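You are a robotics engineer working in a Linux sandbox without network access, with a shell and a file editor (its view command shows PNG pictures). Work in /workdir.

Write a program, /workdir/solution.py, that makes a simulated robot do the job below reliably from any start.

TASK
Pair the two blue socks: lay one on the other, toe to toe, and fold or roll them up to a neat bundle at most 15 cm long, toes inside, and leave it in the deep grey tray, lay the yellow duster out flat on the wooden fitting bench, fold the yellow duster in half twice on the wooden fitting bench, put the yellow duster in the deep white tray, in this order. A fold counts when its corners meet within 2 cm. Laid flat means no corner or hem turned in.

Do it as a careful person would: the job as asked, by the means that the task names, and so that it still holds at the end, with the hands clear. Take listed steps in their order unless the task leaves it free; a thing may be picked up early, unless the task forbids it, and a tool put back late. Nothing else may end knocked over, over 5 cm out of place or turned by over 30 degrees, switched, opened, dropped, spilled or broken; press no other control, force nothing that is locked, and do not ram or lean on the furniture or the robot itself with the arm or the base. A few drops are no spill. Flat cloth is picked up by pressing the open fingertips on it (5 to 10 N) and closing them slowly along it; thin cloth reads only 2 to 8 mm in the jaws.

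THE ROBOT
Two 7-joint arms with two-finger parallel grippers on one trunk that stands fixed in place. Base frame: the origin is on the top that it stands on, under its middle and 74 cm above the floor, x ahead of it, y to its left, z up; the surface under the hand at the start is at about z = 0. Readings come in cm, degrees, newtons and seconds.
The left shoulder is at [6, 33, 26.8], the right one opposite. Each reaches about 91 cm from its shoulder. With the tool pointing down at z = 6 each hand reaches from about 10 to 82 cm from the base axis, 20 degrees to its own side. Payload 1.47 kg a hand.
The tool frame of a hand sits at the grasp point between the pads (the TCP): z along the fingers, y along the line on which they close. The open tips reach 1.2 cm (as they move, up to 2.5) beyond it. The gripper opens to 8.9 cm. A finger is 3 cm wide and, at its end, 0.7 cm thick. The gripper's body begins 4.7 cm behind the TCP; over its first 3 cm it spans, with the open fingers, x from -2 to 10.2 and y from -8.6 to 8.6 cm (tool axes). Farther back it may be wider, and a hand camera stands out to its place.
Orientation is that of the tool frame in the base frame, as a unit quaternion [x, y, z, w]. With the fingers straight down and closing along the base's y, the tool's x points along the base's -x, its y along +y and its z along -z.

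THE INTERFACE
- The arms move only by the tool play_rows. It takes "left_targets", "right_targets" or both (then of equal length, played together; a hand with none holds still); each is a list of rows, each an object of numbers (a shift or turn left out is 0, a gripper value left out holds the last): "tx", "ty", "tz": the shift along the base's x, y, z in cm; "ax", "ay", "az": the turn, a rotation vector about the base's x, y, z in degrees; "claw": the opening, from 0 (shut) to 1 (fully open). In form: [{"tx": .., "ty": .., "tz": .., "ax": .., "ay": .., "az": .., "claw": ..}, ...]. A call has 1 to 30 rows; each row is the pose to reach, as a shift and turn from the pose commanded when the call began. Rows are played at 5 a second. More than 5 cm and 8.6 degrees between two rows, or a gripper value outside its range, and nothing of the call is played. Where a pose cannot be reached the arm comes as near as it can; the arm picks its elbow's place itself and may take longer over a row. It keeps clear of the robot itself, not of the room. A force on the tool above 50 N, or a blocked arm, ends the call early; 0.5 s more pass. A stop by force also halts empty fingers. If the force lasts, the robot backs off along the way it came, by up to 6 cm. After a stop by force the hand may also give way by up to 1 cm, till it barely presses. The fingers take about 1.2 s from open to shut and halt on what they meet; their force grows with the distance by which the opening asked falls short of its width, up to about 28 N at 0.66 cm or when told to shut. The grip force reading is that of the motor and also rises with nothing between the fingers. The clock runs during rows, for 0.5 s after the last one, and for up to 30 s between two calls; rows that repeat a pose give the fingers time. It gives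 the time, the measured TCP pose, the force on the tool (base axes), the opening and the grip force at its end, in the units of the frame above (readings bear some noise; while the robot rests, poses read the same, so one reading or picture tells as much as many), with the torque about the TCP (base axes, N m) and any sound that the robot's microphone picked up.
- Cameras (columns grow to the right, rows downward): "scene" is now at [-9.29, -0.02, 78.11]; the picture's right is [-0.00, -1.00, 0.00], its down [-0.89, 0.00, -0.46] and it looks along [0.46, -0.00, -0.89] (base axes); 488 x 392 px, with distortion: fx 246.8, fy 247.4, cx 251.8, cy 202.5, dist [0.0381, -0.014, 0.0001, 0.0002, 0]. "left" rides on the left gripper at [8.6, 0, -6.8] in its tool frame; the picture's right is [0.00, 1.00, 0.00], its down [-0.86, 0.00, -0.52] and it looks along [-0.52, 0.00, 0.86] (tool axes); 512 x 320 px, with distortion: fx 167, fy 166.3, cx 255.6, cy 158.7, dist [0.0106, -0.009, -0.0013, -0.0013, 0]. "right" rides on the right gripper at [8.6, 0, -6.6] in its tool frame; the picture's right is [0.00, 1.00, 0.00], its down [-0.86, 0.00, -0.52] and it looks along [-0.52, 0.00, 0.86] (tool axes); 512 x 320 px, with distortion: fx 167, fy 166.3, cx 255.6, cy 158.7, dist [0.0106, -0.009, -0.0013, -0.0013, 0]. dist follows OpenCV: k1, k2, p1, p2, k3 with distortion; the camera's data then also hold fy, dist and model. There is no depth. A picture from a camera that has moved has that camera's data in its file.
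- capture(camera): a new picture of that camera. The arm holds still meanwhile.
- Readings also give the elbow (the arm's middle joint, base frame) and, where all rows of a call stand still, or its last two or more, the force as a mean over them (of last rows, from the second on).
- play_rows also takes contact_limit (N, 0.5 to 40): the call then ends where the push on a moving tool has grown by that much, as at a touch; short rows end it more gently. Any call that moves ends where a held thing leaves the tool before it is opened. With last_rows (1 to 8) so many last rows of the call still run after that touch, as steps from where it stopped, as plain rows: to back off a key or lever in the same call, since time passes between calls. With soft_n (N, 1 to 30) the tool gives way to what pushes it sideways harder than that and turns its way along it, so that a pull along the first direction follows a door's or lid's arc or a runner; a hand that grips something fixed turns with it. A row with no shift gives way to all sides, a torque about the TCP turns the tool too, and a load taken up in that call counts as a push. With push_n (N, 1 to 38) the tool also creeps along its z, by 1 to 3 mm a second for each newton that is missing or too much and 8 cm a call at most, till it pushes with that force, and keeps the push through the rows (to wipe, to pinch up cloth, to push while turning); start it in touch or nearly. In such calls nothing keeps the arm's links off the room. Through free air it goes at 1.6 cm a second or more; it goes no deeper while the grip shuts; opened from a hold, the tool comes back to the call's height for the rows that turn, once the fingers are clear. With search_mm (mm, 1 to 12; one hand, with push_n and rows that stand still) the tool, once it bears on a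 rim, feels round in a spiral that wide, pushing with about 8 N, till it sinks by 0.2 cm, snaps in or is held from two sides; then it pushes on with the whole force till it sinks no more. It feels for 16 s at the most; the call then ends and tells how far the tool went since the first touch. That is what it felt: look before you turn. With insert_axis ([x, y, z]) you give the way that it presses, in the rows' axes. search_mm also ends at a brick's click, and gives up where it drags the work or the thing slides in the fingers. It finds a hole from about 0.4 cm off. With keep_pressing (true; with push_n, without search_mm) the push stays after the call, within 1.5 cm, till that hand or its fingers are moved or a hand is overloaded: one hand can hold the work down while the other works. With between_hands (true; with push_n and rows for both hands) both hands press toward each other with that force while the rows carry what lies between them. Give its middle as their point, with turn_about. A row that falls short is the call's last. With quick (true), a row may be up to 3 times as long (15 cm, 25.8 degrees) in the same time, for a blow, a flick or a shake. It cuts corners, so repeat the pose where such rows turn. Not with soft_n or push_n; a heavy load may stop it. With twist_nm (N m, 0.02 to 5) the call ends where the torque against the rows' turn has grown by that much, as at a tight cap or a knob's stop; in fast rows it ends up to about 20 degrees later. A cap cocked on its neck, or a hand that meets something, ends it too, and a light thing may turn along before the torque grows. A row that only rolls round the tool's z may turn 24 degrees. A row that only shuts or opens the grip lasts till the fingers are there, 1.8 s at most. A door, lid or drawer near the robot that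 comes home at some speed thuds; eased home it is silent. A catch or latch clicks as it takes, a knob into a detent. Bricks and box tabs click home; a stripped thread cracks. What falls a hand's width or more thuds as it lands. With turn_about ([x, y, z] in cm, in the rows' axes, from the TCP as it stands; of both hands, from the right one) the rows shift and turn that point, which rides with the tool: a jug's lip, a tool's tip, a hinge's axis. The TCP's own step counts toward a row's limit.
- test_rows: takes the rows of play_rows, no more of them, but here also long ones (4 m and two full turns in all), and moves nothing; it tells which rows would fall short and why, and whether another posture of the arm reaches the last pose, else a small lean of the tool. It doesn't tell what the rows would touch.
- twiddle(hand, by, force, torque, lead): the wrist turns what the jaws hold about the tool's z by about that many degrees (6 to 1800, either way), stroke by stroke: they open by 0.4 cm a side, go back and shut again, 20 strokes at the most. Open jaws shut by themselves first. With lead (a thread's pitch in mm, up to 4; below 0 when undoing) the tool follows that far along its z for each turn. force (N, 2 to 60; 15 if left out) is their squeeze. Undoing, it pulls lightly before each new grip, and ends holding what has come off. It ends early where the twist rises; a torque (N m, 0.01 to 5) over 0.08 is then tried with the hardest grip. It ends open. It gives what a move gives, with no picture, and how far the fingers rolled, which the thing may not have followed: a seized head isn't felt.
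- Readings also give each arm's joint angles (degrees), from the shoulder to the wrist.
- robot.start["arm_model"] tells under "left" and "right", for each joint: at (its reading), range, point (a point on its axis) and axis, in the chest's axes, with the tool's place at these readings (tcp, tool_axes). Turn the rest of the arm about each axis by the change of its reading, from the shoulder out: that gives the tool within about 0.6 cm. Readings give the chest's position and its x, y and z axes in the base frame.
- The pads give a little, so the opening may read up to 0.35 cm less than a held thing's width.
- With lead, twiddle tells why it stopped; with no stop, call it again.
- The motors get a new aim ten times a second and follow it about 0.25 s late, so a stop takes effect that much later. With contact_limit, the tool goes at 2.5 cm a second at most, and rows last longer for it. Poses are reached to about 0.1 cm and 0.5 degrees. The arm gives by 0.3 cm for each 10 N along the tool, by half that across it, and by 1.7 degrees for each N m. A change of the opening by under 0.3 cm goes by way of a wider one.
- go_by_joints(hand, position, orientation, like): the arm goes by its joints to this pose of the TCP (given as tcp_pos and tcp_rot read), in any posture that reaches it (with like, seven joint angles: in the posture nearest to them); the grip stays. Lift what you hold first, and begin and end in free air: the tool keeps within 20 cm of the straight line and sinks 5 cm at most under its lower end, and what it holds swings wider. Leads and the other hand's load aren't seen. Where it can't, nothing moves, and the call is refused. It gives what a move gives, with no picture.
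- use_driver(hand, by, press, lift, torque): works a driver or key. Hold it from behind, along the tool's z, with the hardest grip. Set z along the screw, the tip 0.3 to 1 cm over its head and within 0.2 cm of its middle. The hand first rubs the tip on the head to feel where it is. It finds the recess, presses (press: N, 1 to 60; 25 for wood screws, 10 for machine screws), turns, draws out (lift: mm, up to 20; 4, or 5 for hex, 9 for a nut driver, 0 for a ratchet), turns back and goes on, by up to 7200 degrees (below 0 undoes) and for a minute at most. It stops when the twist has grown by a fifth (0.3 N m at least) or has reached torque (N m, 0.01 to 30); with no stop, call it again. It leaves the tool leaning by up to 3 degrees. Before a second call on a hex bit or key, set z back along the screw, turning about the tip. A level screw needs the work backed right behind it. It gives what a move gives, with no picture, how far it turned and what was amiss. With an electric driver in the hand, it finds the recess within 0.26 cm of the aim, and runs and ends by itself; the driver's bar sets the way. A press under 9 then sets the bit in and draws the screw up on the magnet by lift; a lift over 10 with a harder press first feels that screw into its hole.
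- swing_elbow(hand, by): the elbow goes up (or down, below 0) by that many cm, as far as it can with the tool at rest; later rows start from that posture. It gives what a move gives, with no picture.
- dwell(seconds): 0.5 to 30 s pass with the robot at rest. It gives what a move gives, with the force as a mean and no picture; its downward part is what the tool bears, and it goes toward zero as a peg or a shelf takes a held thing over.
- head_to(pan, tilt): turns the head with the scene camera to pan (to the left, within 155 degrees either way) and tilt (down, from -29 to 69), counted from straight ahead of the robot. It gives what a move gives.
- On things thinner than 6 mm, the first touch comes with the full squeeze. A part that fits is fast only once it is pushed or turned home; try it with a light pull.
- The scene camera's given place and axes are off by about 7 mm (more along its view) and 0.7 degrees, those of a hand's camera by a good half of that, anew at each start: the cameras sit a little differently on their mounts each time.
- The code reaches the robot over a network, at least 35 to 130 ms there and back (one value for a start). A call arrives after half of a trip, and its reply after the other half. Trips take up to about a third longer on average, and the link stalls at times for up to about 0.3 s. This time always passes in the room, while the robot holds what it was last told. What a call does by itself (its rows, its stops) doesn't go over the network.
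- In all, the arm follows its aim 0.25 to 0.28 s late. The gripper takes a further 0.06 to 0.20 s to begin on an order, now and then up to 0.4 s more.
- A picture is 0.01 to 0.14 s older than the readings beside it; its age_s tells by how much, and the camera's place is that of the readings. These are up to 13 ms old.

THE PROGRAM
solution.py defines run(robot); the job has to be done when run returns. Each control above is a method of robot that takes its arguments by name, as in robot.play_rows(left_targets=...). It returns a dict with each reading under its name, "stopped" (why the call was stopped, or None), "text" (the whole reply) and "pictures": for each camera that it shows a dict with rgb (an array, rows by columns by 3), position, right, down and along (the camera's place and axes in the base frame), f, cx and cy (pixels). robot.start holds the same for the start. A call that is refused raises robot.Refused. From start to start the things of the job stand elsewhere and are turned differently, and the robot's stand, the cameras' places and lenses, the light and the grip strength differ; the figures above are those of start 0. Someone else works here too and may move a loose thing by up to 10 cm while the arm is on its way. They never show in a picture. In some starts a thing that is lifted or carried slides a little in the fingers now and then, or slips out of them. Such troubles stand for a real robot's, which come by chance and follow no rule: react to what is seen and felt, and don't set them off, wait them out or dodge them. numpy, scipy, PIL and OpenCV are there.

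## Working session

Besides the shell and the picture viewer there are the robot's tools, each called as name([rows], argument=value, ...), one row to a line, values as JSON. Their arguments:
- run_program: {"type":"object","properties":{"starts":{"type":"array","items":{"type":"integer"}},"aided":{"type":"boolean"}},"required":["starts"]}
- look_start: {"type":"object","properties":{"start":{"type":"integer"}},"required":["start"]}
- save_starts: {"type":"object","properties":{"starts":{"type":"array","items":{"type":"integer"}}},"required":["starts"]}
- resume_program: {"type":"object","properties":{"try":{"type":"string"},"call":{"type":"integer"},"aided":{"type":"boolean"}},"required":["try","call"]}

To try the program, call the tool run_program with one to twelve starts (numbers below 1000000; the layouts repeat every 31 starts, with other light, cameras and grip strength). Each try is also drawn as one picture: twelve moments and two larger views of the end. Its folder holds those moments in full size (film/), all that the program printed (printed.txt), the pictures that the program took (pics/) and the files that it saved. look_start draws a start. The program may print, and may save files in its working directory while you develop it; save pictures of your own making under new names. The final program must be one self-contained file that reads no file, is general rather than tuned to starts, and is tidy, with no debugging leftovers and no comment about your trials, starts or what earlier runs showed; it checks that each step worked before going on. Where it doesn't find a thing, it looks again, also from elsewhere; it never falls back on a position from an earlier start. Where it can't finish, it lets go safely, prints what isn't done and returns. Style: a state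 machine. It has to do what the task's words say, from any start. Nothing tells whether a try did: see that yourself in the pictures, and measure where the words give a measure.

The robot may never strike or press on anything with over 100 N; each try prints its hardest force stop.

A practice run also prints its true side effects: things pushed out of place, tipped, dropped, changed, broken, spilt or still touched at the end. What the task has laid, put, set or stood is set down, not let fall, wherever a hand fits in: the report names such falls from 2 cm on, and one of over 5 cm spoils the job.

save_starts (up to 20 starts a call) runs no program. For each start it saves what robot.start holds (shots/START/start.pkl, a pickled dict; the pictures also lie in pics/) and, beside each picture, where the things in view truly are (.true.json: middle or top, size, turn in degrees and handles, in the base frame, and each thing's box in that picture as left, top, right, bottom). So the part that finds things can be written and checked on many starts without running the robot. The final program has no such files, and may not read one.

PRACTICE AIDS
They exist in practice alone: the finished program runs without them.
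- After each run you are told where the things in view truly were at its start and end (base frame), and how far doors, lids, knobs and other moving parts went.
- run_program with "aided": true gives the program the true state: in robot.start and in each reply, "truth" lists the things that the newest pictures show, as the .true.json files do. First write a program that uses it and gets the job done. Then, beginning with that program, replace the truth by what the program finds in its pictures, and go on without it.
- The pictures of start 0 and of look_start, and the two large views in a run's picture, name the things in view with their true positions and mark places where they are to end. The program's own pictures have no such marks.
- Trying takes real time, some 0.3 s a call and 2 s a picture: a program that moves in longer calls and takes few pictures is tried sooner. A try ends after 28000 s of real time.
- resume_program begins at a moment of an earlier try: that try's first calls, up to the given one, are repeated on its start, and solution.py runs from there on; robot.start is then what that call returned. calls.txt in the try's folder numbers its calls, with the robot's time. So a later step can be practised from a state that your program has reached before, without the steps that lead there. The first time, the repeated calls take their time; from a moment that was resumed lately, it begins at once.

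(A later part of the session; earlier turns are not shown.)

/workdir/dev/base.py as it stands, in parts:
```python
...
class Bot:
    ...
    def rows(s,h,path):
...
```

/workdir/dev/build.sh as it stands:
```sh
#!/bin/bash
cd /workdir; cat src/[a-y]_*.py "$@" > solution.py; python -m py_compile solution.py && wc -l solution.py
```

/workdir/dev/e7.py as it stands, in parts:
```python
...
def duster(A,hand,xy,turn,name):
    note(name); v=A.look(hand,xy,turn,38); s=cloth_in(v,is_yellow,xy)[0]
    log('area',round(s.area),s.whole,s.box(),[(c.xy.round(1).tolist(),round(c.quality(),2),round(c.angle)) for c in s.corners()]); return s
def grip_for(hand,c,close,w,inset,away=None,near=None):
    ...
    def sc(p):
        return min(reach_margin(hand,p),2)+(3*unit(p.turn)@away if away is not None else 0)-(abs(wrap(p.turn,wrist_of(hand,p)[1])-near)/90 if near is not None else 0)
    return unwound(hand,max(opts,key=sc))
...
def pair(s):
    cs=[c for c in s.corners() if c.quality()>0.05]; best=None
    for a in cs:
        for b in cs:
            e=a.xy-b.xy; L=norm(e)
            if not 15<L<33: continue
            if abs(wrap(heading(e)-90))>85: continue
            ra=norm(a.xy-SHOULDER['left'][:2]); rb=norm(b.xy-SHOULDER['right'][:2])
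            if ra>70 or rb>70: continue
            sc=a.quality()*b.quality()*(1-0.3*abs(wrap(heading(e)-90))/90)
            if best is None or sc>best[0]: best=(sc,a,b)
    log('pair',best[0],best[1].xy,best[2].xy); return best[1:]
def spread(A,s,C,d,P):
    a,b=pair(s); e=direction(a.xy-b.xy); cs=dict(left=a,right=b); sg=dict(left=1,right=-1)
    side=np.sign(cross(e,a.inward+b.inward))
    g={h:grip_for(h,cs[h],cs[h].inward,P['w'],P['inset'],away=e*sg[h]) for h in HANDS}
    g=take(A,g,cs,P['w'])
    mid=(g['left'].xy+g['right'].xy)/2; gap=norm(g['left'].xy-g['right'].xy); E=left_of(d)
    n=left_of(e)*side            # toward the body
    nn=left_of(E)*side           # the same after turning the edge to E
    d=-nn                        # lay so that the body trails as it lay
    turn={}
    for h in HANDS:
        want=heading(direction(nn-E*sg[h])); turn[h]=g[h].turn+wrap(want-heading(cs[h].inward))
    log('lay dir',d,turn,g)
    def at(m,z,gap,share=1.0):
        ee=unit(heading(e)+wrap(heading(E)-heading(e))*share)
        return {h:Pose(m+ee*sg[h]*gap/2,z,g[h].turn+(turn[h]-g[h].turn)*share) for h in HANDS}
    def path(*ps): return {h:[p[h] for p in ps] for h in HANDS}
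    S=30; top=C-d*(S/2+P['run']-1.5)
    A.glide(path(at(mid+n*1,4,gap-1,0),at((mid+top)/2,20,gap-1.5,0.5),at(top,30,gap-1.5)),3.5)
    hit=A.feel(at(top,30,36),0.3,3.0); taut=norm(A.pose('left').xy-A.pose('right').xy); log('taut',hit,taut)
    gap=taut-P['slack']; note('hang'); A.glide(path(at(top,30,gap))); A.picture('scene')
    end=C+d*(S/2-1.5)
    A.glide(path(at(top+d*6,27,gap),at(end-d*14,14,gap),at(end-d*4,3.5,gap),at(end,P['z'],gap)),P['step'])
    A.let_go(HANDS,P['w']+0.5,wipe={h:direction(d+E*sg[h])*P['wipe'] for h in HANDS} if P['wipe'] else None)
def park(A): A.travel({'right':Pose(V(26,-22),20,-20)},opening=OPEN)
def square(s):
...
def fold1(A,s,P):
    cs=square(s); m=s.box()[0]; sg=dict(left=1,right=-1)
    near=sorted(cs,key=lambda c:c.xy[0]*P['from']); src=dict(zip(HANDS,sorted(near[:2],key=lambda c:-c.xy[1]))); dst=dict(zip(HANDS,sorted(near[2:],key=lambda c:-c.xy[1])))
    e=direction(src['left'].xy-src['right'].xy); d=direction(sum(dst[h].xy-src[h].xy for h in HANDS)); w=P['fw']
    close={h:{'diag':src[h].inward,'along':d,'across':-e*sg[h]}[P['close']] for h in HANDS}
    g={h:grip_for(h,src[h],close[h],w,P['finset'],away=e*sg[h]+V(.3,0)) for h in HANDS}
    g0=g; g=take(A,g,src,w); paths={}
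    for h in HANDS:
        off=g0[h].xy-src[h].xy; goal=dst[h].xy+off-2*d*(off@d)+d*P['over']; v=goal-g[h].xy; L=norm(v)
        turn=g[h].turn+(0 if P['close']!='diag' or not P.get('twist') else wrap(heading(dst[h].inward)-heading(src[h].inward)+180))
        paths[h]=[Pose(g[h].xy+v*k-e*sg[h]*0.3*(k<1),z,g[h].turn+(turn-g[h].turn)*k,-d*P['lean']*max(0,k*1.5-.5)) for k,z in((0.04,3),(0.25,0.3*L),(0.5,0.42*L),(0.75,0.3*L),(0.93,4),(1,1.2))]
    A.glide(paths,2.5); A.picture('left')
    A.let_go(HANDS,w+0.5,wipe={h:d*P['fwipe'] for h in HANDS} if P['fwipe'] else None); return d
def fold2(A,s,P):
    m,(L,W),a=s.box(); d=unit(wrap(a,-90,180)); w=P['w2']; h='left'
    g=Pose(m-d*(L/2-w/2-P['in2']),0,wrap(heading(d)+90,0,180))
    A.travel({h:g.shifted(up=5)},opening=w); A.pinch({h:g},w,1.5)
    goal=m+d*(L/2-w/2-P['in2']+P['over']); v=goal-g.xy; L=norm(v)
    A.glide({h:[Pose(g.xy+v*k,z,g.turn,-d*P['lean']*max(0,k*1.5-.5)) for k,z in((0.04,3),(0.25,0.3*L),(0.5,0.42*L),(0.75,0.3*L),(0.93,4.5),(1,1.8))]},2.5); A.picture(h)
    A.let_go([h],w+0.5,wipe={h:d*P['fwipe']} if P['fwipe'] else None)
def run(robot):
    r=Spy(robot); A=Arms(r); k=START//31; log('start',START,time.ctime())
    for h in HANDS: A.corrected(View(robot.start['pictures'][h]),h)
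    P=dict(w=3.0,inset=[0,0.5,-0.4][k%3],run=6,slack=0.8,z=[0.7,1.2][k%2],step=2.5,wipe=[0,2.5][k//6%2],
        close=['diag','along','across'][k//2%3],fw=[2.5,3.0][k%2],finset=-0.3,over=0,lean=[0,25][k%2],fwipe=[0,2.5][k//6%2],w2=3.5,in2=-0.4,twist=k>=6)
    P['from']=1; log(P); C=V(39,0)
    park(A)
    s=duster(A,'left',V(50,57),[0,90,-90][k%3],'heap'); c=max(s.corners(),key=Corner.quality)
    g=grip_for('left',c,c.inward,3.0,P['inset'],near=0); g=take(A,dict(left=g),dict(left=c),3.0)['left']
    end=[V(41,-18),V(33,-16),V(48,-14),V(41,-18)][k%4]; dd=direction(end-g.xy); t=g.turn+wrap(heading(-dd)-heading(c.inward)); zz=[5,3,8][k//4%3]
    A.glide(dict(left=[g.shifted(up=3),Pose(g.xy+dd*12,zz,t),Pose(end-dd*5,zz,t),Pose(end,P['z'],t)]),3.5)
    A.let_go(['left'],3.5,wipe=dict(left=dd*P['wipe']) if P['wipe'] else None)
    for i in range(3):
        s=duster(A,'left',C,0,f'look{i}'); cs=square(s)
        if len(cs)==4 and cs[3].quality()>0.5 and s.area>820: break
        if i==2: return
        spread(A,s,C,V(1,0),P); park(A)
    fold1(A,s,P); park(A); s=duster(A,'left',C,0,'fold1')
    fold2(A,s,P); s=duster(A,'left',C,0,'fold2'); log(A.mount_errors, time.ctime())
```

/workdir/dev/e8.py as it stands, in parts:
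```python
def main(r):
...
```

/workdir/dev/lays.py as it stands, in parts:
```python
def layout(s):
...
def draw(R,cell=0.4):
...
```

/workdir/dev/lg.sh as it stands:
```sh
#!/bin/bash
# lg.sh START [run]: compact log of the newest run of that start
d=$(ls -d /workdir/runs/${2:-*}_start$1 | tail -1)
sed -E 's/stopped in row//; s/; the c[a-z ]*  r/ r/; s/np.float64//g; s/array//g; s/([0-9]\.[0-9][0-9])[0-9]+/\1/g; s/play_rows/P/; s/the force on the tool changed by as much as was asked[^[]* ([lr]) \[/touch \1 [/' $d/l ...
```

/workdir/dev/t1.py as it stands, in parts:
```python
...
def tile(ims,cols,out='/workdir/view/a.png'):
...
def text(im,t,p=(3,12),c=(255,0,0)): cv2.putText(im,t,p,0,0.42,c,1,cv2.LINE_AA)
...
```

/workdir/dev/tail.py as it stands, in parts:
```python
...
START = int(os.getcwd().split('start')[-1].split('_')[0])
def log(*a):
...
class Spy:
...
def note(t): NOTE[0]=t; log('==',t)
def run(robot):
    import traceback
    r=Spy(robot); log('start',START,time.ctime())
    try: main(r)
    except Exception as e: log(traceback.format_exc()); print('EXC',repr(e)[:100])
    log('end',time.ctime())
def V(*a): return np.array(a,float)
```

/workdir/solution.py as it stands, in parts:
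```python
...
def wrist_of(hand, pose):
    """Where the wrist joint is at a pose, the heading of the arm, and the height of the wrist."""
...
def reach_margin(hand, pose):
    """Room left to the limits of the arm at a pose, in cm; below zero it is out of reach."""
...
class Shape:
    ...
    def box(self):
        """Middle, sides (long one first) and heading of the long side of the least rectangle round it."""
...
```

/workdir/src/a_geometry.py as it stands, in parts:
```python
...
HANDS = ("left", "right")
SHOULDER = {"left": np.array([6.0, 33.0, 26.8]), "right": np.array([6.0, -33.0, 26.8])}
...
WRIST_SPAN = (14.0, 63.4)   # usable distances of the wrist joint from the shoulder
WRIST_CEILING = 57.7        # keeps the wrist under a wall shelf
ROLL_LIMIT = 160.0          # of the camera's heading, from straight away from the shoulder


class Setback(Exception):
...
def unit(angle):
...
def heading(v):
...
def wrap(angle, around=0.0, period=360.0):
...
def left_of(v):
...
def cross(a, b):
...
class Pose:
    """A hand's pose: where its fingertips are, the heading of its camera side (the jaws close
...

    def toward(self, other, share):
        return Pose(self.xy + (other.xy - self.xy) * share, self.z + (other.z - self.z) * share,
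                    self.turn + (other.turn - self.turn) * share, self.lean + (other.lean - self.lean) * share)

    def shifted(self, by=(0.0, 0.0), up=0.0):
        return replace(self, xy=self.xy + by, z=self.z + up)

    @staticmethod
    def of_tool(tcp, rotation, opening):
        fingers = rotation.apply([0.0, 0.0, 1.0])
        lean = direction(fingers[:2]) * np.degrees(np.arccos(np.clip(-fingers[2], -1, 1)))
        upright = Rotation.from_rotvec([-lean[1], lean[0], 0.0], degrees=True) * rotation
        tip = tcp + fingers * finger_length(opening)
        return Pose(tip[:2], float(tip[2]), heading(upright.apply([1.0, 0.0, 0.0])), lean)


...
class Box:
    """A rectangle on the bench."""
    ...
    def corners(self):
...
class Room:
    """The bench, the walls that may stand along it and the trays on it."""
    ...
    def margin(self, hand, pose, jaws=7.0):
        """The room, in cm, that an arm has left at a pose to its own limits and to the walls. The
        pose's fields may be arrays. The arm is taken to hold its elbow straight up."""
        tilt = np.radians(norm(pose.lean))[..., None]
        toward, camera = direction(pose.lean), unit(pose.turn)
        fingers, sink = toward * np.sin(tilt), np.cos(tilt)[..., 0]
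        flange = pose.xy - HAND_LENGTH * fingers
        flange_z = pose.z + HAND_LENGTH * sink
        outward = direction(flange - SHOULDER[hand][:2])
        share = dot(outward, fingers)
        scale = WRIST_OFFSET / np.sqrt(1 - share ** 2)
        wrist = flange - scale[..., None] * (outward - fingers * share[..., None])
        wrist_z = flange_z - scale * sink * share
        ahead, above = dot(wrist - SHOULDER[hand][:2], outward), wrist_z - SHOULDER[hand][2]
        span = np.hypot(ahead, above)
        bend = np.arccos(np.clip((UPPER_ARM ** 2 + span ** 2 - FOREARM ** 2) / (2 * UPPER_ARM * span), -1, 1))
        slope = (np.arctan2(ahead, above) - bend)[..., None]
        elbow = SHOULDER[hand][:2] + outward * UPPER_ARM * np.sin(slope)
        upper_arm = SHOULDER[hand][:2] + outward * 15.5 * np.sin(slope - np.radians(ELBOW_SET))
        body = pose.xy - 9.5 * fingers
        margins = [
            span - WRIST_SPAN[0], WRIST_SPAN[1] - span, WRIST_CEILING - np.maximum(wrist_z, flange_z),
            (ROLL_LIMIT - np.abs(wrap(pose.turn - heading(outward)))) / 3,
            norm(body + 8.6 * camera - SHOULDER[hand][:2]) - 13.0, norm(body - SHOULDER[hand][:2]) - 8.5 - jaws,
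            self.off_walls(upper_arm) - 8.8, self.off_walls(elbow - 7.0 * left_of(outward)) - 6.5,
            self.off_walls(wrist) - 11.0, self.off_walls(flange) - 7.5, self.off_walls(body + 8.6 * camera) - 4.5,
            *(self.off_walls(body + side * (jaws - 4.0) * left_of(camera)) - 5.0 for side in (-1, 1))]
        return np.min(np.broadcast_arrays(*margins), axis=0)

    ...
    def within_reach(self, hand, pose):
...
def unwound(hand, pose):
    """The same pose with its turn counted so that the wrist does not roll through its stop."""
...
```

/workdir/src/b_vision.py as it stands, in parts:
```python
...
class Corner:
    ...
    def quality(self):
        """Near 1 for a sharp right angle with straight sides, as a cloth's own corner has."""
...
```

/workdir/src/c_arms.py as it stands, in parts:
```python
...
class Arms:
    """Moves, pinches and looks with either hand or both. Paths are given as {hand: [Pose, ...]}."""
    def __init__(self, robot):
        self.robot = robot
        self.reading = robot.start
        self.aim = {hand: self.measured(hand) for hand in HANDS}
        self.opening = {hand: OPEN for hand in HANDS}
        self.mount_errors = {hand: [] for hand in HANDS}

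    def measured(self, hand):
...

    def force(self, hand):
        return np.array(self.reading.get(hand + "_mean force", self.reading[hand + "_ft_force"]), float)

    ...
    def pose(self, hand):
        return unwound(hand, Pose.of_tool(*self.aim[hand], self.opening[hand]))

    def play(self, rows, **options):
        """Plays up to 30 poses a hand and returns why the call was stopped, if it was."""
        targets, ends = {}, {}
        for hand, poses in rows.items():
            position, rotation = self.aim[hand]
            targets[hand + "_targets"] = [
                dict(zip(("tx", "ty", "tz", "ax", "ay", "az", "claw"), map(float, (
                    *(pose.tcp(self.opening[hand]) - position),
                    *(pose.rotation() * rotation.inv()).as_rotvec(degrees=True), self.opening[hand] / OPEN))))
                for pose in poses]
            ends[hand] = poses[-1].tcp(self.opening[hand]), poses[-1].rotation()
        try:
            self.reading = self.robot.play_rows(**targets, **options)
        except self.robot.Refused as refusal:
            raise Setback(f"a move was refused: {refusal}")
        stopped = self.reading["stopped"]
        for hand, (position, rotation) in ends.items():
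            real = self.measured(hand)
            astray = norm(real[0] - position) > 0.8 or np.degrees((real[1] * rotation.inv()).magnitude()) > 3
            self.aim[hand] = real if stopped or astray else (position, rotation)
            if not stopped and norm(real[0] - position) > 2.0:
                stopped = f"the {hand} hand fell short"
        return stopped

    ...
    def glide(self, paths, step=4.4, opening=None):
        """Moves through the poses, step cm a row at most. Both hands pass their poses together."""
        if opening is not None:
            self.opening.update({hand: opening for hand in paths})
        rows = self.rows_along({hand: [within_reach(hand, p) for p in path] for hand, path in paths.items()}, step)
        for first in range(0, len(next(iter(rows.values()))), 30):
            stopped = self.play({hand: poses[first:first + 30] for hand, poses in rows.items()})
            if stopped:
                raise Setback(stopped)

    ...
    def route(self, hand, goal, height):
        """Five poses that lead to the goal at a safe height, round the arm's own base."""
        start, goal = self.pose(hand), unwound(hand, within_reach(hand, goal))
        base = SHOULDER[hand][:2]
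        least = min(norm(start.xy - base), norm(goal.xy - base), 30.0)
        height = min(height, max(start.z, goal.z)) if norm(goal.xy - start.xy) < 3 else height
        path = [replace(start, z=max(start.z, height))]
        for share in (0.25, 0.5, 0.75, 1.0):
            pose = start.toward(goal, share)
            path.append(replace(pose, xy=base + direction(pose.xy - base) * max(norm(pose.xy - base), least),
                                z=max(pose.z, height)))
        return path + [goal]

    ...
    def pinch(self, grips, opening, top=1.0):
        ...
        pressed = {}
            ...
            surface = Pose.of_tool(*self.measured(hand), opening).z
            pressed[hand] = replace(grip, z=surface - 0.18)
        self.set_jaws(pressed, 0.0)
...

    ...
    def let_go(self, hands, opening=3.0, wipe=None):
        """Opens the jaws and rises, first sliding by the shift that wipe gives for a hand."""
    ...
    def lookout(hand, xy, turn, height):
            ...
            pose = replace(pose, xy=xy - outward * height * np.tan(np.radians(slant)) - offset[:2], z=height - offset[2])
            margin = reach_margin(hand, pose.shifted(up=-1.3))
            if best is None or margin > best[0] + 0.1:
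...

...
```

View /workdir/view/a.png

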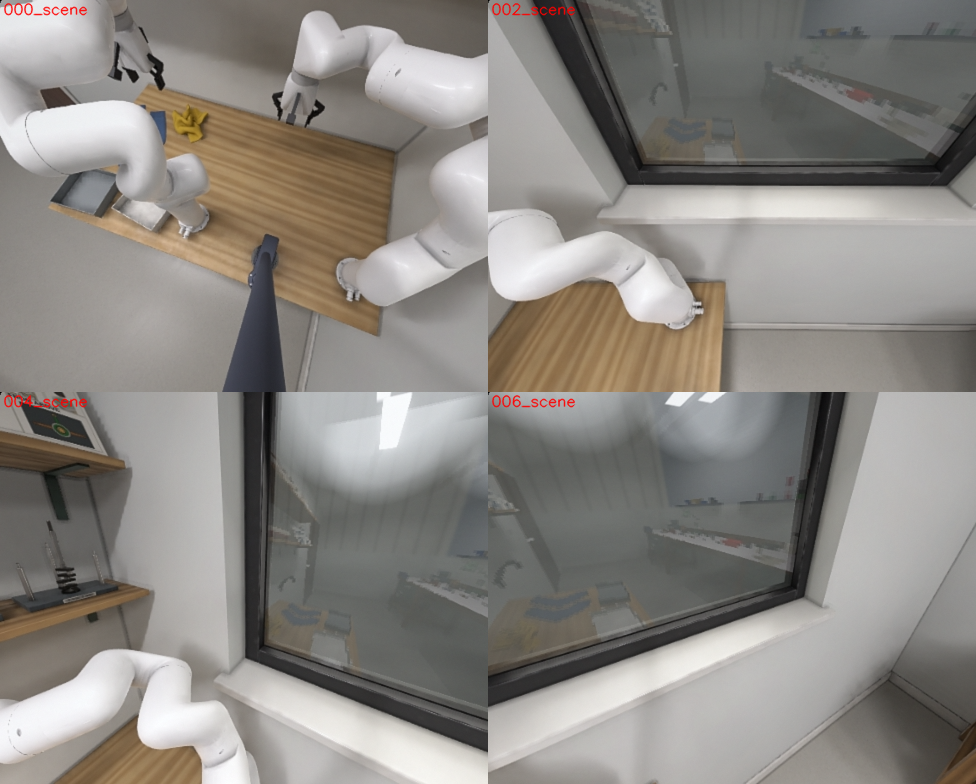

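```bash
cd /workdir; python - <<'EOF'
import re
p='src/c_arms.py'; s=open(p).read()
s=s.replace('''        self.robot = robot
        self.reading = robot.start
        self.aim = {hand: self.measured(hand) for hand in HANDS}
''','''        self.robot = robot
        self.room = None
        self.reading = robot.start
        self.aim = {hand: self.measured(hand) for hand in HANDS}
        self.turn = {hand: self.turn_by_joints(hand) for hand in HANDS}
''')
s=s.replace('''    def force(self, hand):''','''    def joints(self, hand):
        return np.array(self.reading[hand + "_joint angles"], float)

    def turn_by_joints(self, hand):
        """Roughly the hand's turn, counted the way that its wrist is wound."""
        outward = heading(self.measured(hand)[0][:2] - SHOULDER[hand][:2])
        return outward + self.joints(hand)[6] * ROLL_SENSE[hand]

    def force(self, hand):''')
s=s.replace('''        return unwound(hand, Pose.of_tool(*self.aim[hand], self.opening[hand]))
''','''        pose = Pose.of_tool(*self.aim[hand], self.opening[hand])
        return replace(pose, turn=wrap(pose.turn, self.turn[hand]))
''')
s=s.replace('''            self.aim[hand] = real if stopped or astray else (position, rotation)
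''','''            self.aim[hand] = real if stopped or astray else (position, rotation)
            self.turn[hand] = self.turn_by_joints(hand) if stopped or astray else rows[hand][-1].turn
''')
s=s.replace("[within_reach(hand, p) for p in path]","[self.room.within_reach(hand, p) for p in path]")
s=s.replace("unwound(hand, within_reach(hand, goal))","unwound(hand, self.room.within_reach(hand, goal))")
s=s.replace("path = [replace(start, z=max(start.z, height))]","start = replace(start, z=float(np.clip(start.z, height, max(height, goal.z, 27.0))))\n        path = [start]")
s=s.replace("pressed[hand] = replace(grip, z=surface - 0.18)","pressed[hand] = replace(grip, z=max(surface - 0.45, 0.03))")
s=s.replace('''    @staticmethod
    def lookout(hand, xy, turn, height):''','''    def lookout(self, hand, xy, turn, height):''')
s=s.replace("margin = reach_margin(hand, pose.shifted(up=-1.3))","margin = self.room.margin(hand, pose.shifted(up=-1.3))")
open(p,'w').write(s)
p='src/a_geometry.py'; s=open(p).read()
s=s.replace('''ROLL_LIMIT = 160.0          # of the camera's heading, from straight away from the shoulder
''','''ROLL_LIMIT = 160.0          # of the camera's heading, from straight away from the shoulder
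ROLL_SENSE = {"left": 1, "right": -1}
''')
s=s.replace('''WRIST_CEILING = 57.7        # keeps the wrist under a wall shelf
''','''WRIST_CEILING = 57.7        # keeps the wrist under a shelf on the back wall
SHELF_DEPTH = 34.0          # with room for the wrist in front of it
''')
s=s.replace('''            span - WRIST_SPAN[0], WRIST_SPAN[1] - span, WRIST_CEILING - np.maximum(wrist_z, flange_z),
''','''            span - WRIST_SPAN[0], WRIST_SPAN[1] - span,
            np.maximum(WRIST_CEILING - np.maximum(wrist_z, flange_z), before_shelf),
''')
s=s.replace('''        margins = [
''','''        before_shelf = self.walls[1][0] - np.maximum(wrist @ self.walls[0][0], flange @ self.walls[0][0]) - SHELF_DEPTH
        margins = [
''')
open(p,'w').write(s)
EOF
grep -n "j7\|joint angles" -r runs/010_start2/log.txt | head -3; sed -n 1,30p runs/010_start2/log.txt | cut -c1-200; grep -h "^\[" runs/009_start31/log.txt | head -8 | cut -c1-220
```

```text
start 2 Tue Dec 22 06:29:31 2026
{'w': 3.0, 'inset': 0, 'run': 6, 'slack': 0.8, 'z': 0.7, 'step': 2.5, 'wipe': 0, 'close': 'diag', 'fw': 2.5, 'finset': -0.3, 'over': 0, 'lean': 0, 'fwipe': 0, 'w2': 3.5, 'in2': -0.4, 'twist': False, '
[1] play_rows 30 r6 t3.9 stopped in row 17 (right hand): the arm was blocked; the commanded pose is now the measure  r [36.08, -7.77, 23.5] F[-0.5, 0.5, 0.0] w8.88 g0.0
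[1] play_rows real 6.3 sim 3.4   left [24.35, 58.57, 3.45] F[-0.2, 0.0, -0.6] w3.0 g0.1
[2] play_rows real 34.3 sim 9.6   left [24.51, 58.67, 2.7] F[1.1, 0.5, 4.0] w0.35 g8.2
[3] play_rows real 29.5 sim 13.6   left [54.68, 58.46, 38.52] F[-0.9, 0.5, 0.1] w0.35 g7.2
[4] play_rows real 10.2 sim 15.4   left [57.66, 46.98, 38.73] F[0.4, 0.4, 0.1] w0.35 g8.1
[5] capture real 2.2 sim None  left
[6] play_rows real 46.6 sim 22.1   left [24.4, 46.95, 4.25] F[-0.1, 0.1, 0.2] w0.35 g7.9
[7] play_rows real 13.9 sim 23.8   left [24.42, 47.05, 4.46] F[0.0, 0.1, -0.6] w2.96 g0.1
[8] play_rows real 4.8 sim 25.8   left [39.98, 44.92, 26.21] F[-0.4, -0.1, -0.4] w8.85 g0.1
```

```bash
cd /workdir; cat > dev/v_lays.py <<'EOF'
exec(open('/workdir/dev/t1.py').read()); exec(open('/workdir/dev/lays.py').read())
ims=[]
for s in range(31):
    R=layout(s); im,px=draw(R); text(im,str(s),(5,30)); cv2.putText(im,str(s),(5,40),0,1.4,(255,0,0),2)
    if 'white' in R.trays: cv2.fillPoly(im,[px(R.trays['white'].corners())],(200,200,255))
    ims.append(cv2.resize(im,None,fx=.5,fy=.5,interpolation=cv2.INTER_AREA))
tile(ims,7)
EOF
python dev/v_lays.py
```

```text
(no output)
```

View /workdir/view/a.png

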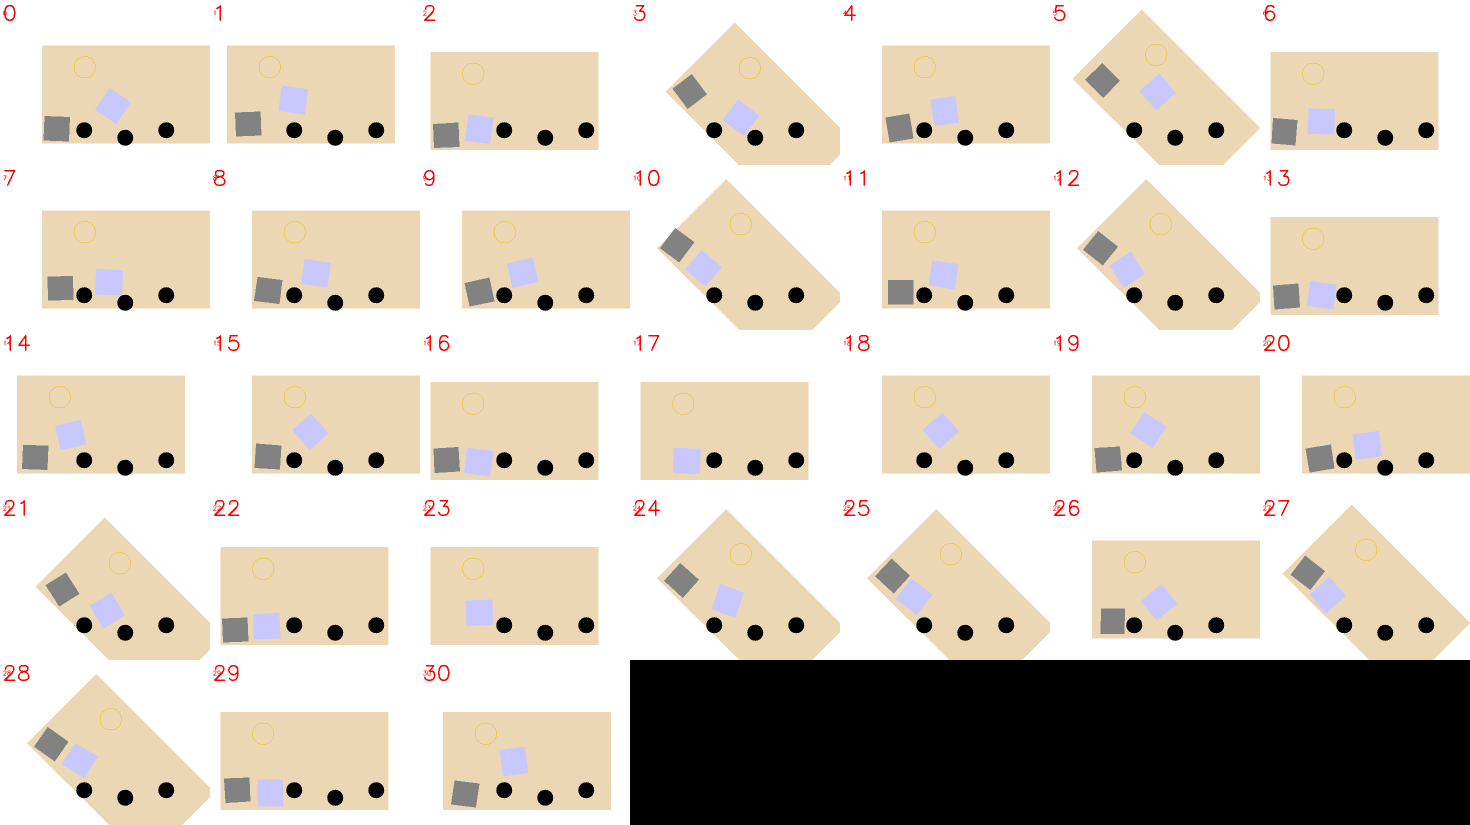

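```bash
cd /workdir; python - <<'EOF'
p='dev/e7.py'; s=open(p).read()
s=s.replace("def V(*a): return np.array(a,float)\n","")
s=s.replace("s.whole,s.box(),","s.whole,s.box,")
s=s.replace("return min(reach_margin(hand,p),2)+(3*unit(p.turn)@away if away is not None else 0)-(abs(wrap(p.turn,wrist_of(hand,p)[1])-near)/90 if near is not None else 0)",
 "return min(ROOM.margin(hand,p),1)+(3*unit(p.turn)@away if away is not None else 0)-(abs(unwound(hand,p).turn-near)/90 if near is not None else 0)")
s=s.replace("""    nn=left_of(E)*side           # the same after turning the edge to E
    d=-nn                        # lay so that the body trails as it lay
""","""    nn=-d; log('flip',(left_of(E)*side)@nn<0)
""")
s=s.replace("sc=a.quality()*b.quality()*(1-0.3*abs(wrap(heading(e)-90))/90)","sc=a.quality()*b.quality()*(1-0.3*abs(wrap(heading(e)-90))/90)*(1 if cross(e,a.inward+b.inward)>0 else 0.7)")
s=s.replace("Pose(V(26,-22),20,-20)","Pose(V(30,-38),20,-20)")
s=s.replace("m=s.box()[0]; sg","m=s.box.centre; sg")
s=s.replace("m,(L,W),a=s.box();","m,(L,W),a=s.box.centre,s.box.size,s.box.angle;")
s=s.replace("def run(robot):\n    r=Spy(robot); A=Arms(r); k=START//31; log('start',START,time.ctime())","ROOM=Room(Box(V(34.5,-0.5),-90,V(134,78)))\ndef main(r):\n    A=Arms(r); A.room=ROOM; k=START//31")
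s=s.replace("robot.start['pictures']","r.start['pictures']")
s=s.replace("P['from']=1; log(P); C=V(39,0)","P['from']=[1,-1][k//3%2]; log(P); C=V(48,-12)")
s=s.replace("V(50,57),[0,90,-90][k%3]","V(56,32),[0,90,-90][k%3]")
s=s.replace("[V(41,-18),V(33,-16),V(48,-14),V(41,-18)]","[V(50,-16),V(44,-18),V(56,-12),V(50,-16)]")
s=s.replace("""        spread(A,s,C,V(1,0),P); park(A)
""","""        try: spread(A,s,C,V(1,0),P)
        except Setback as e: log('SETBACK',e); A.let_go(HANDS,4)
        park(A)
""")
open(p,'w').write(s)
EOF
dev/build.sh dev/tail.py dev/e7.py; python - <<'EOF'
exec(open('/workdir/dev/t1.py').read()); exec(open('/workdir/dev/lays.py').read())
R=layout(7); print(R.bench,R.trays,R.walls,R.duster['centre'])
EOF
```

```text
741 solution.py
Box(centre=array([34.5, -0.5]), angle=-90.0, size=array([134.,  78.])) {'white': Box(centre=array([16.5, 13. ]), angle=88.0, size=array([21., 20.])), 'grey': Box(centre=array([11.6, 51.8]), angle=-89.0, size=array([20., 19.]))} (array([[ 1.,  0.],
       [ 0., -1.]]), array([73.5, 67.5])) [56.2, 32.4, 1.9]
```

run_program(starts=[7,224], aided=true)

```text
start 7: the program ran to its end; ended at 66 s after 42 calls; force stops 0; side effects: none; picture: runs/015_start7/film.png
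truly, at the start (base frame, cm): blue sock middle [40.0, 58.6, 0.3], its own corners (two of the hem, then the upper outer ends) [[21.9, 63.0, 0.6], [39.4, 50.2, 0.2], [59.4, 60.1, 0.3], [55.7, 66.7, 0.6]], the middle of its top edge [37.2, 59.8, 0.2], 100% lying open; blue sock middle [40.0, 46.9, 0.3], its own corners (two of the hem, then the upper outer ends) [[21.9, 51.3, 0.6], [39.4, 38.5, 0.2], [59.4, 48.4, 0.3], [55.7, 55.0, 0.6]], the middle of its top edge [37.2, 48.1, 0.2], 100% lying open; yellow duster middle [56.2, 32.4, 1.9], its own corners [[65.4, 38.7, 1.5], [64.7, 28.0, 0.3], [45.4, 26.5, 0.5], [60.3, 42.5, 1.5]], 30% lying open; wooden fitting bench top [34.5, -0.5, 0.0], turned -90.0 degrees; deep white tray top [16.5, 13.0, 0.4], turned 88.0 degrees; deep grey tray middle [11.6, 51.8, 2.3], turned -89.0 degrees; deep white tray middle [16.5, 13.0, 2.3], turned 88.0 degrees
truly, at the end (base frame, cm): deep grey tray top [11.6, 51.8, 0.4], turned -89.0 degrees; blue sock middle [40.0, 58.6, 0.3], its own corners (two of the hem, then the upper outer ends) [[21.9, 63.0, 0.6], [39.4, 50.2, 0.2], [59.4, 60.1, 0.3], [55.7, 66.7, 0.6]], the middle of its top edge [37.2, 59.8, 0.2], 100% lying open; blue sock middle [40.0, 46.9, 0.3], its own corners (two of the hem, then the upper outer ends) [[21.9, 51.3, 0.6], [39.4, 38.5, 0.2], [59.4, 48.4, 0.3], [55.7, 55.0, 0.6]], the middle of its top edge [37.2, 48.1, 0.2], 100% lying open; yellow duster middle [52.8, -1.7, 0.8], its own corners [[64.3, 5.2, 1.1], [64.1, 0.1, 0.3], [43.9, -18.0, 0.4], [40.4, 9.1, 0.9]], 63% lying open; wooden fitting bench top [34.5, -0.5, 0.0], turned -90.0 degrees; deep white tray top [16.5, 13.0, 0.4], turned 88.0 degrees

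start 224: the program ran to its end; ended at 75 s after 42 calls; force stops 0; side effects: none; picture: runs/015_start224/film.png
truly, at the start (base frame, cm): blue sock middle [40.0, 58.7, 0.3], its own corners (two of the hem, then the upper outer ends) [[21.9, 63.0, 0.6], [39.3, 50.2, 0.2], [59.4, 60.1, 0.3], [55.6, 66.7, 0.6]], the middle of its top edge [37.2, 59.8, 0.2], 100% lying open; blue sock middle [40.0, 47.0, 0.3], its own corners (two of the hem, then the upper outer ends) [[21.9, 51.3, 0.6], [39.3, 38.5, 0.2], [59.4, 48.4, 0.3], [55.6, 55.0, 0.6]], the middle of its top edge [37.2, 48.1, 0.2], 100% lying open; yellow duster middle [56.2, 32.5, 1.9], its own corners [[65.4, 38.7, 1.5], [64.6, 28.0, 0.3], [45.4, 26.5, 0.5], [60.3, 42.5, 1.5]], 30% lying open; wooden fitting bench top [34.5, -0.5, 0.0], turned -90.0 degrees; deep white tray top [16.4, 13.0, 0.4], turned 88.0 degrees; deep grey tray middle [11.6, 51.8, 2.3], turned -89.0 degrees; deep white tray middle [16.4, 13.0, 2.3], turned 88.0 degrees
truly, at the end (base frame, cm): deep grey tray top [11.6, 51.8, 0.4], turned -89.0 degrees; blue sock middle [40.0, 58.7, 0.3], its own corners (two of the hem, then the upper outer ends) [[21.9, 63.0, 0.6], [39.3, 50.2, 0.2], [59.4, 60.1, 0.3], [55.6, 66.7, 0.6]], the middle of its top edge [37.2, 59.8, 0.2], 100% lying open; blue sock middle [40.0, 47.0, 0.3], its own corners (two of the hem, then the upper outer ends) [[21.9, 51.3, 0.6], [39.3, 38.5, 0.2], [59.4, 48.4, 0.3], [55.6, 55.0, 0.6]], the middle of its top edge [37.2, 48.1, 0.2], 100% lying open; yellow duster middle [53.0, -3.0, 0.8], its own corners [[64.4, 4.3, 1.0], [64.8, -0.9, 0.3], [45.4, -20.0, 0.3], [39.5, 6.8, 0.5]], 63% lying open; wooden fitting bench top [34.5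, -0.5, 0.0], turned -90.0 degrees; deep white tray top [16.4, 13.0, 0.4], turned 88.0 degrees
```

```bash
cd /workdir; W=260 dev/lg.sh 7 | tail -42; python dev/sheet.py -c 3 $(ls runs/015_start7/pics/*.png | tail -6)
```

```text
     T yell [[64.3, 5.2, 1.1], [64.1, 0.1, 0.3], [44.4, -18.1, 0.4], [40.7, 8.5, 0.4]] top 3.3 open 0.6
refine right [-0.16 -0.23] 1.0
[19] P 3 r2 t33.6   l [41.71,7.88,7.36] F[0.8,0.1,0.3] w3.0 g0.1 E[14,28,55] J[31,8,4,135,-1,36,88] r [45.51,-17.09,7.52] F[0.8,0.1,-0.2] w3.02 g0.1 E[15,-31,55] J[-5,7,26,137,-5,36,62]
[20] P 2 r2 t34.5   l [41.79,7.8,3.71] F[0.4,0.4,1.3] w3.0 g0.1 E[16,27,54] J[31,14,4,136,-1,30,88] r [45.48,-17.08,3.78] F[-0.1,-0.1,0.7] w3.02 g0.1 E[18,-31,54] J[-3,13,24,138,-10,30,66]
[21] P 4 r4 t35.9  4 (left hand): touch l [41.72,7.93,2.89] F[-0.6,-1.1,1.9] w3.04 g0.1 E[17,26,54] J[31,15,4,136,-2,29,88]
[22] P 4 r4 t37.3  4 (right hand): touch r [45.51,-17.07,2.93] F[-0.4,-0.9,1.6] w3.02 g0.0 E[18,-32,54] J[-3,15,23,138,-11,29,67]
[23] P 1 r4 t38.6   l [42.07,7.7,2.82] F[1.5,-3.1,4.9] w0.35 g20.7 E[17,26,54] J[31,16,4,136,-2,28,88] r [45.62,-16.91,2.8] F[-1.2,1.8,8.3] w0.0 g2.8 E[18,-31,54] J[-2,15,23,138,-12,28,68]
SETBACK the right hand holds nothing
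[24] P 1 r7 t40.9   l [41.89,7.89,2.56] F[-0.7,0.1,3.9] w4.12 g0.7 E[17,26,53] J[31,16,4,136,-2,29,89] r [45.59,-17.2,2.55] F[-0.1,-0.2,3.7] w4.06 g0.6 E[18,-31,54] J[-2,15,22,138,-13,28,69]
[25] P 4 r3 t42.2   l [41.83,7.89,10.43] F[-0.5,0.2,0.0] w4.03 g0.1 E[12,29,56] J[31,5,4,134,0,42,88] r [45.37,-17.19,10.38] F[-0.2,-0.4,-0.6] w3.98 g0.0 E[12,-31,56] J[-4,3,26,136,-2,41,61]
[26] P 10 r3 t45.0   r [29.89,-38.03,21.14] F[-0.6,-0.1,0.9] w8.79 g0.1 E[-12,-30,50] J[-11,-48,-1,158,-1,70,9]
== look1
[27] P 10 r3 t47.5   l [41.24,-12.05,29.55] F[0.4,-1.5,-0.5] w8.88 g0.1 E[13,24,54] J[42,13,16,93,-15,69,62]
[28] capture  r1 t  left
     T yell [[64.3, 5.2, 1.1], [64.1, 0.1, 0.3], [44.5, -18.3, 0.4], [40.8, 8.5, 0.4]] top 3.4 open 0.61
area 501 False Box(centre=([54.02, -3.27]), angle=97.82, size=([27.33, 24.31])) [([44.9, -18.0], 0.84, 96), ([64.3, 5.9], 0.0, 132), ([60.7, 12.0], 0.56, 86), ([40.8, 8.8], 0.89, 94)]
pair 0.50 [40.84  8.76] [ 44.89 -17.97]
[29] P 10 r3 t50.4   l [40.32,5.99,8.21] F[0.2,-0.8,-0.6] w8.88 g0.0 E[13,28,55] J[32,8,7,135,-2,38,87] r [43.67,-15.26,8.18] F[-0.1,-0.2,-0.5] w8.79 g0.1 E[13,-31,56] J[-3,5,28,139,-4,37,64]
[30] capture  r1 t  left
     T yell [[64.3, 5.2, 1.1], [64.1, 0.1, 0.3], [44.5, -18.3, 0.4], [40.8, 8.5, 0.4]] top 3.4 open 0.61
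refine left [-0.13 -0.09] 0.83
[31] capture  r1 t  right
     T yell [[64.3, 5.2, 1.1], [64.1, 0.1, 0.3], [44.5, -18.3, 0.4], [40.8, 8.5, 0.4]] top 3.4 open 0.61
refine right [-0.25 -0.34] 0.98
[32] P 3 r1 t51.7   l [41.87,7.66,7.51] F[1.8,0.3,0.4] w3.01 g0.1 E[14,28,55] J[30,9,6,134,-2,37,84] r [45.43,-17.11,7.4] F[-0.8,-0.2,-0.1] w3.07 g0.0 E[14,-31,55] J[-5,7,26,137,-6,36,62]
[33] P 2 r1 t52.7   l [41.83,7.67,3.78] F[-0.6,0.7,1.0] w3.01 g0.1 E[17,27,54] J[30,14,5,135,-3,31,85] r [45.54,-17.09,3.72] F[0.5,0.0,0.7] w3.07 g0.0 E[18,-32,54] J[-3,14,24,138,-11,30,66]
[34] P 4 r3 t54.2  4 (left hand): touch l [41.86,7.64,2.91] F[-0.1,0.2,1.1] w3.01 g0.5 E[17,26,54] J[30,15,5,135,-3,29,85]
[35] P 4 r4 t55.5  4 (right hand): touch r [45.55,-17.11,2.95] F[0.5,-0.3,2.0] w3.07 g0.0 E[18,-32,54] J[-3,15,24,138,-12,29,67]
[36] P 1 r4 t56.8   l [42.11,7.41,2.85] F[1.7,-3.5,4.9] w0.45 g10.9 E[17,26,54] J[30,16,5,135,-2,28,85] r [45.77,-16.8,2.81] F[0.4,3.2,7.9] w0.38 g2.8 E[18,-31,54] J[-2,15,24,138,-12,28,67]
flip True
lay dir [1. 0.] {'left': (-44.99), 'right': (44.99)} {'left': Pose(xy=([41.83,  7.66]), z=0.0, turn=(47.86), lean=([0., 0.])), 'right': Pose(xy=([ 45.53, -17.09]), z=0.0, turn=(-35.88), lean=([0., 0.]))}
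[37] P 14 r4 t57.9  3 (right hand): the held thing left the tool; the commanded pose is now the  l [42.6,7.42,5.23] F[-0.3,0.3,1.1] w0.35 g21.1 E[16,27,54] J[29,13,5,134,-2,33,84] r [46.18,-16.56,5.14] F[0.0,-0.1,-0.1] w0.01 g17.2 E[17,-31,54] J[-3,12,25,137,-
SETBACK  3 (right hand): the held thing left the tool; the commanded pose is now the measured one
[38] P 1 r3 t59.3   l [42.46,7.49,5.07] F[-0.8,0.4,0.1] w3.94 g0.2 E[16,27,54] J[29,13,5,134,-2,33,84] r [46.09,-16.58,5.02] F[0.3,0.3,-0.2] w4.0 g0.0 E[17,-31,54] J[-3,12,25,137,-10,32,65]
[39] P 4 r2 t60.6   l [42.48,7.56,13.03] F[0.8,0.5,-0.3] w3.94 g0.0 E[12,29,56] J[29,3,6,131,0,46,83] r [46.05,-16.6,13.02] F[0.0,0.0,-0.3] w4.0 g0.0 E[11,-31,56] J[-4,1,26,134,0,45,58]
[40] P 10 r4 t63.3   r [29.82,-38.1,21.08] F[-0.1,0.9,-0.9] w8.83 g0.0 E[-12,-30,51] J[-11,-47,-1,158,0,70,8]
== look2
[41] P 10 r4 t65.9   l [41.03,-11.95,29.45] F[0.3,-0.1,0.3] w8.86 g0.1 E[14,24,54] J[41,13,17,93,-16,69,63]
[42] capture  r1 t  left
     T yell [[64.3, 5.2, 1.1], [64.1, 0.1, 0.3], [43.9, -18.0, 0.4], [40.4, 9.1, 0.9]] top 3.3 open 0.63
area 514 False Box(centre=([53.61, -3.04]), angle=97.04, size=([27.8 , 24.47])) [([44.1, -17.8], 0.74, 99), ([64.4, 5.8], 0.02, 124), ([60.8, 12.0], 0.48, 85), ([40.2, 9.4], 0.97, 91)]
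end Tue Dec 22 06:49:10 2026
```

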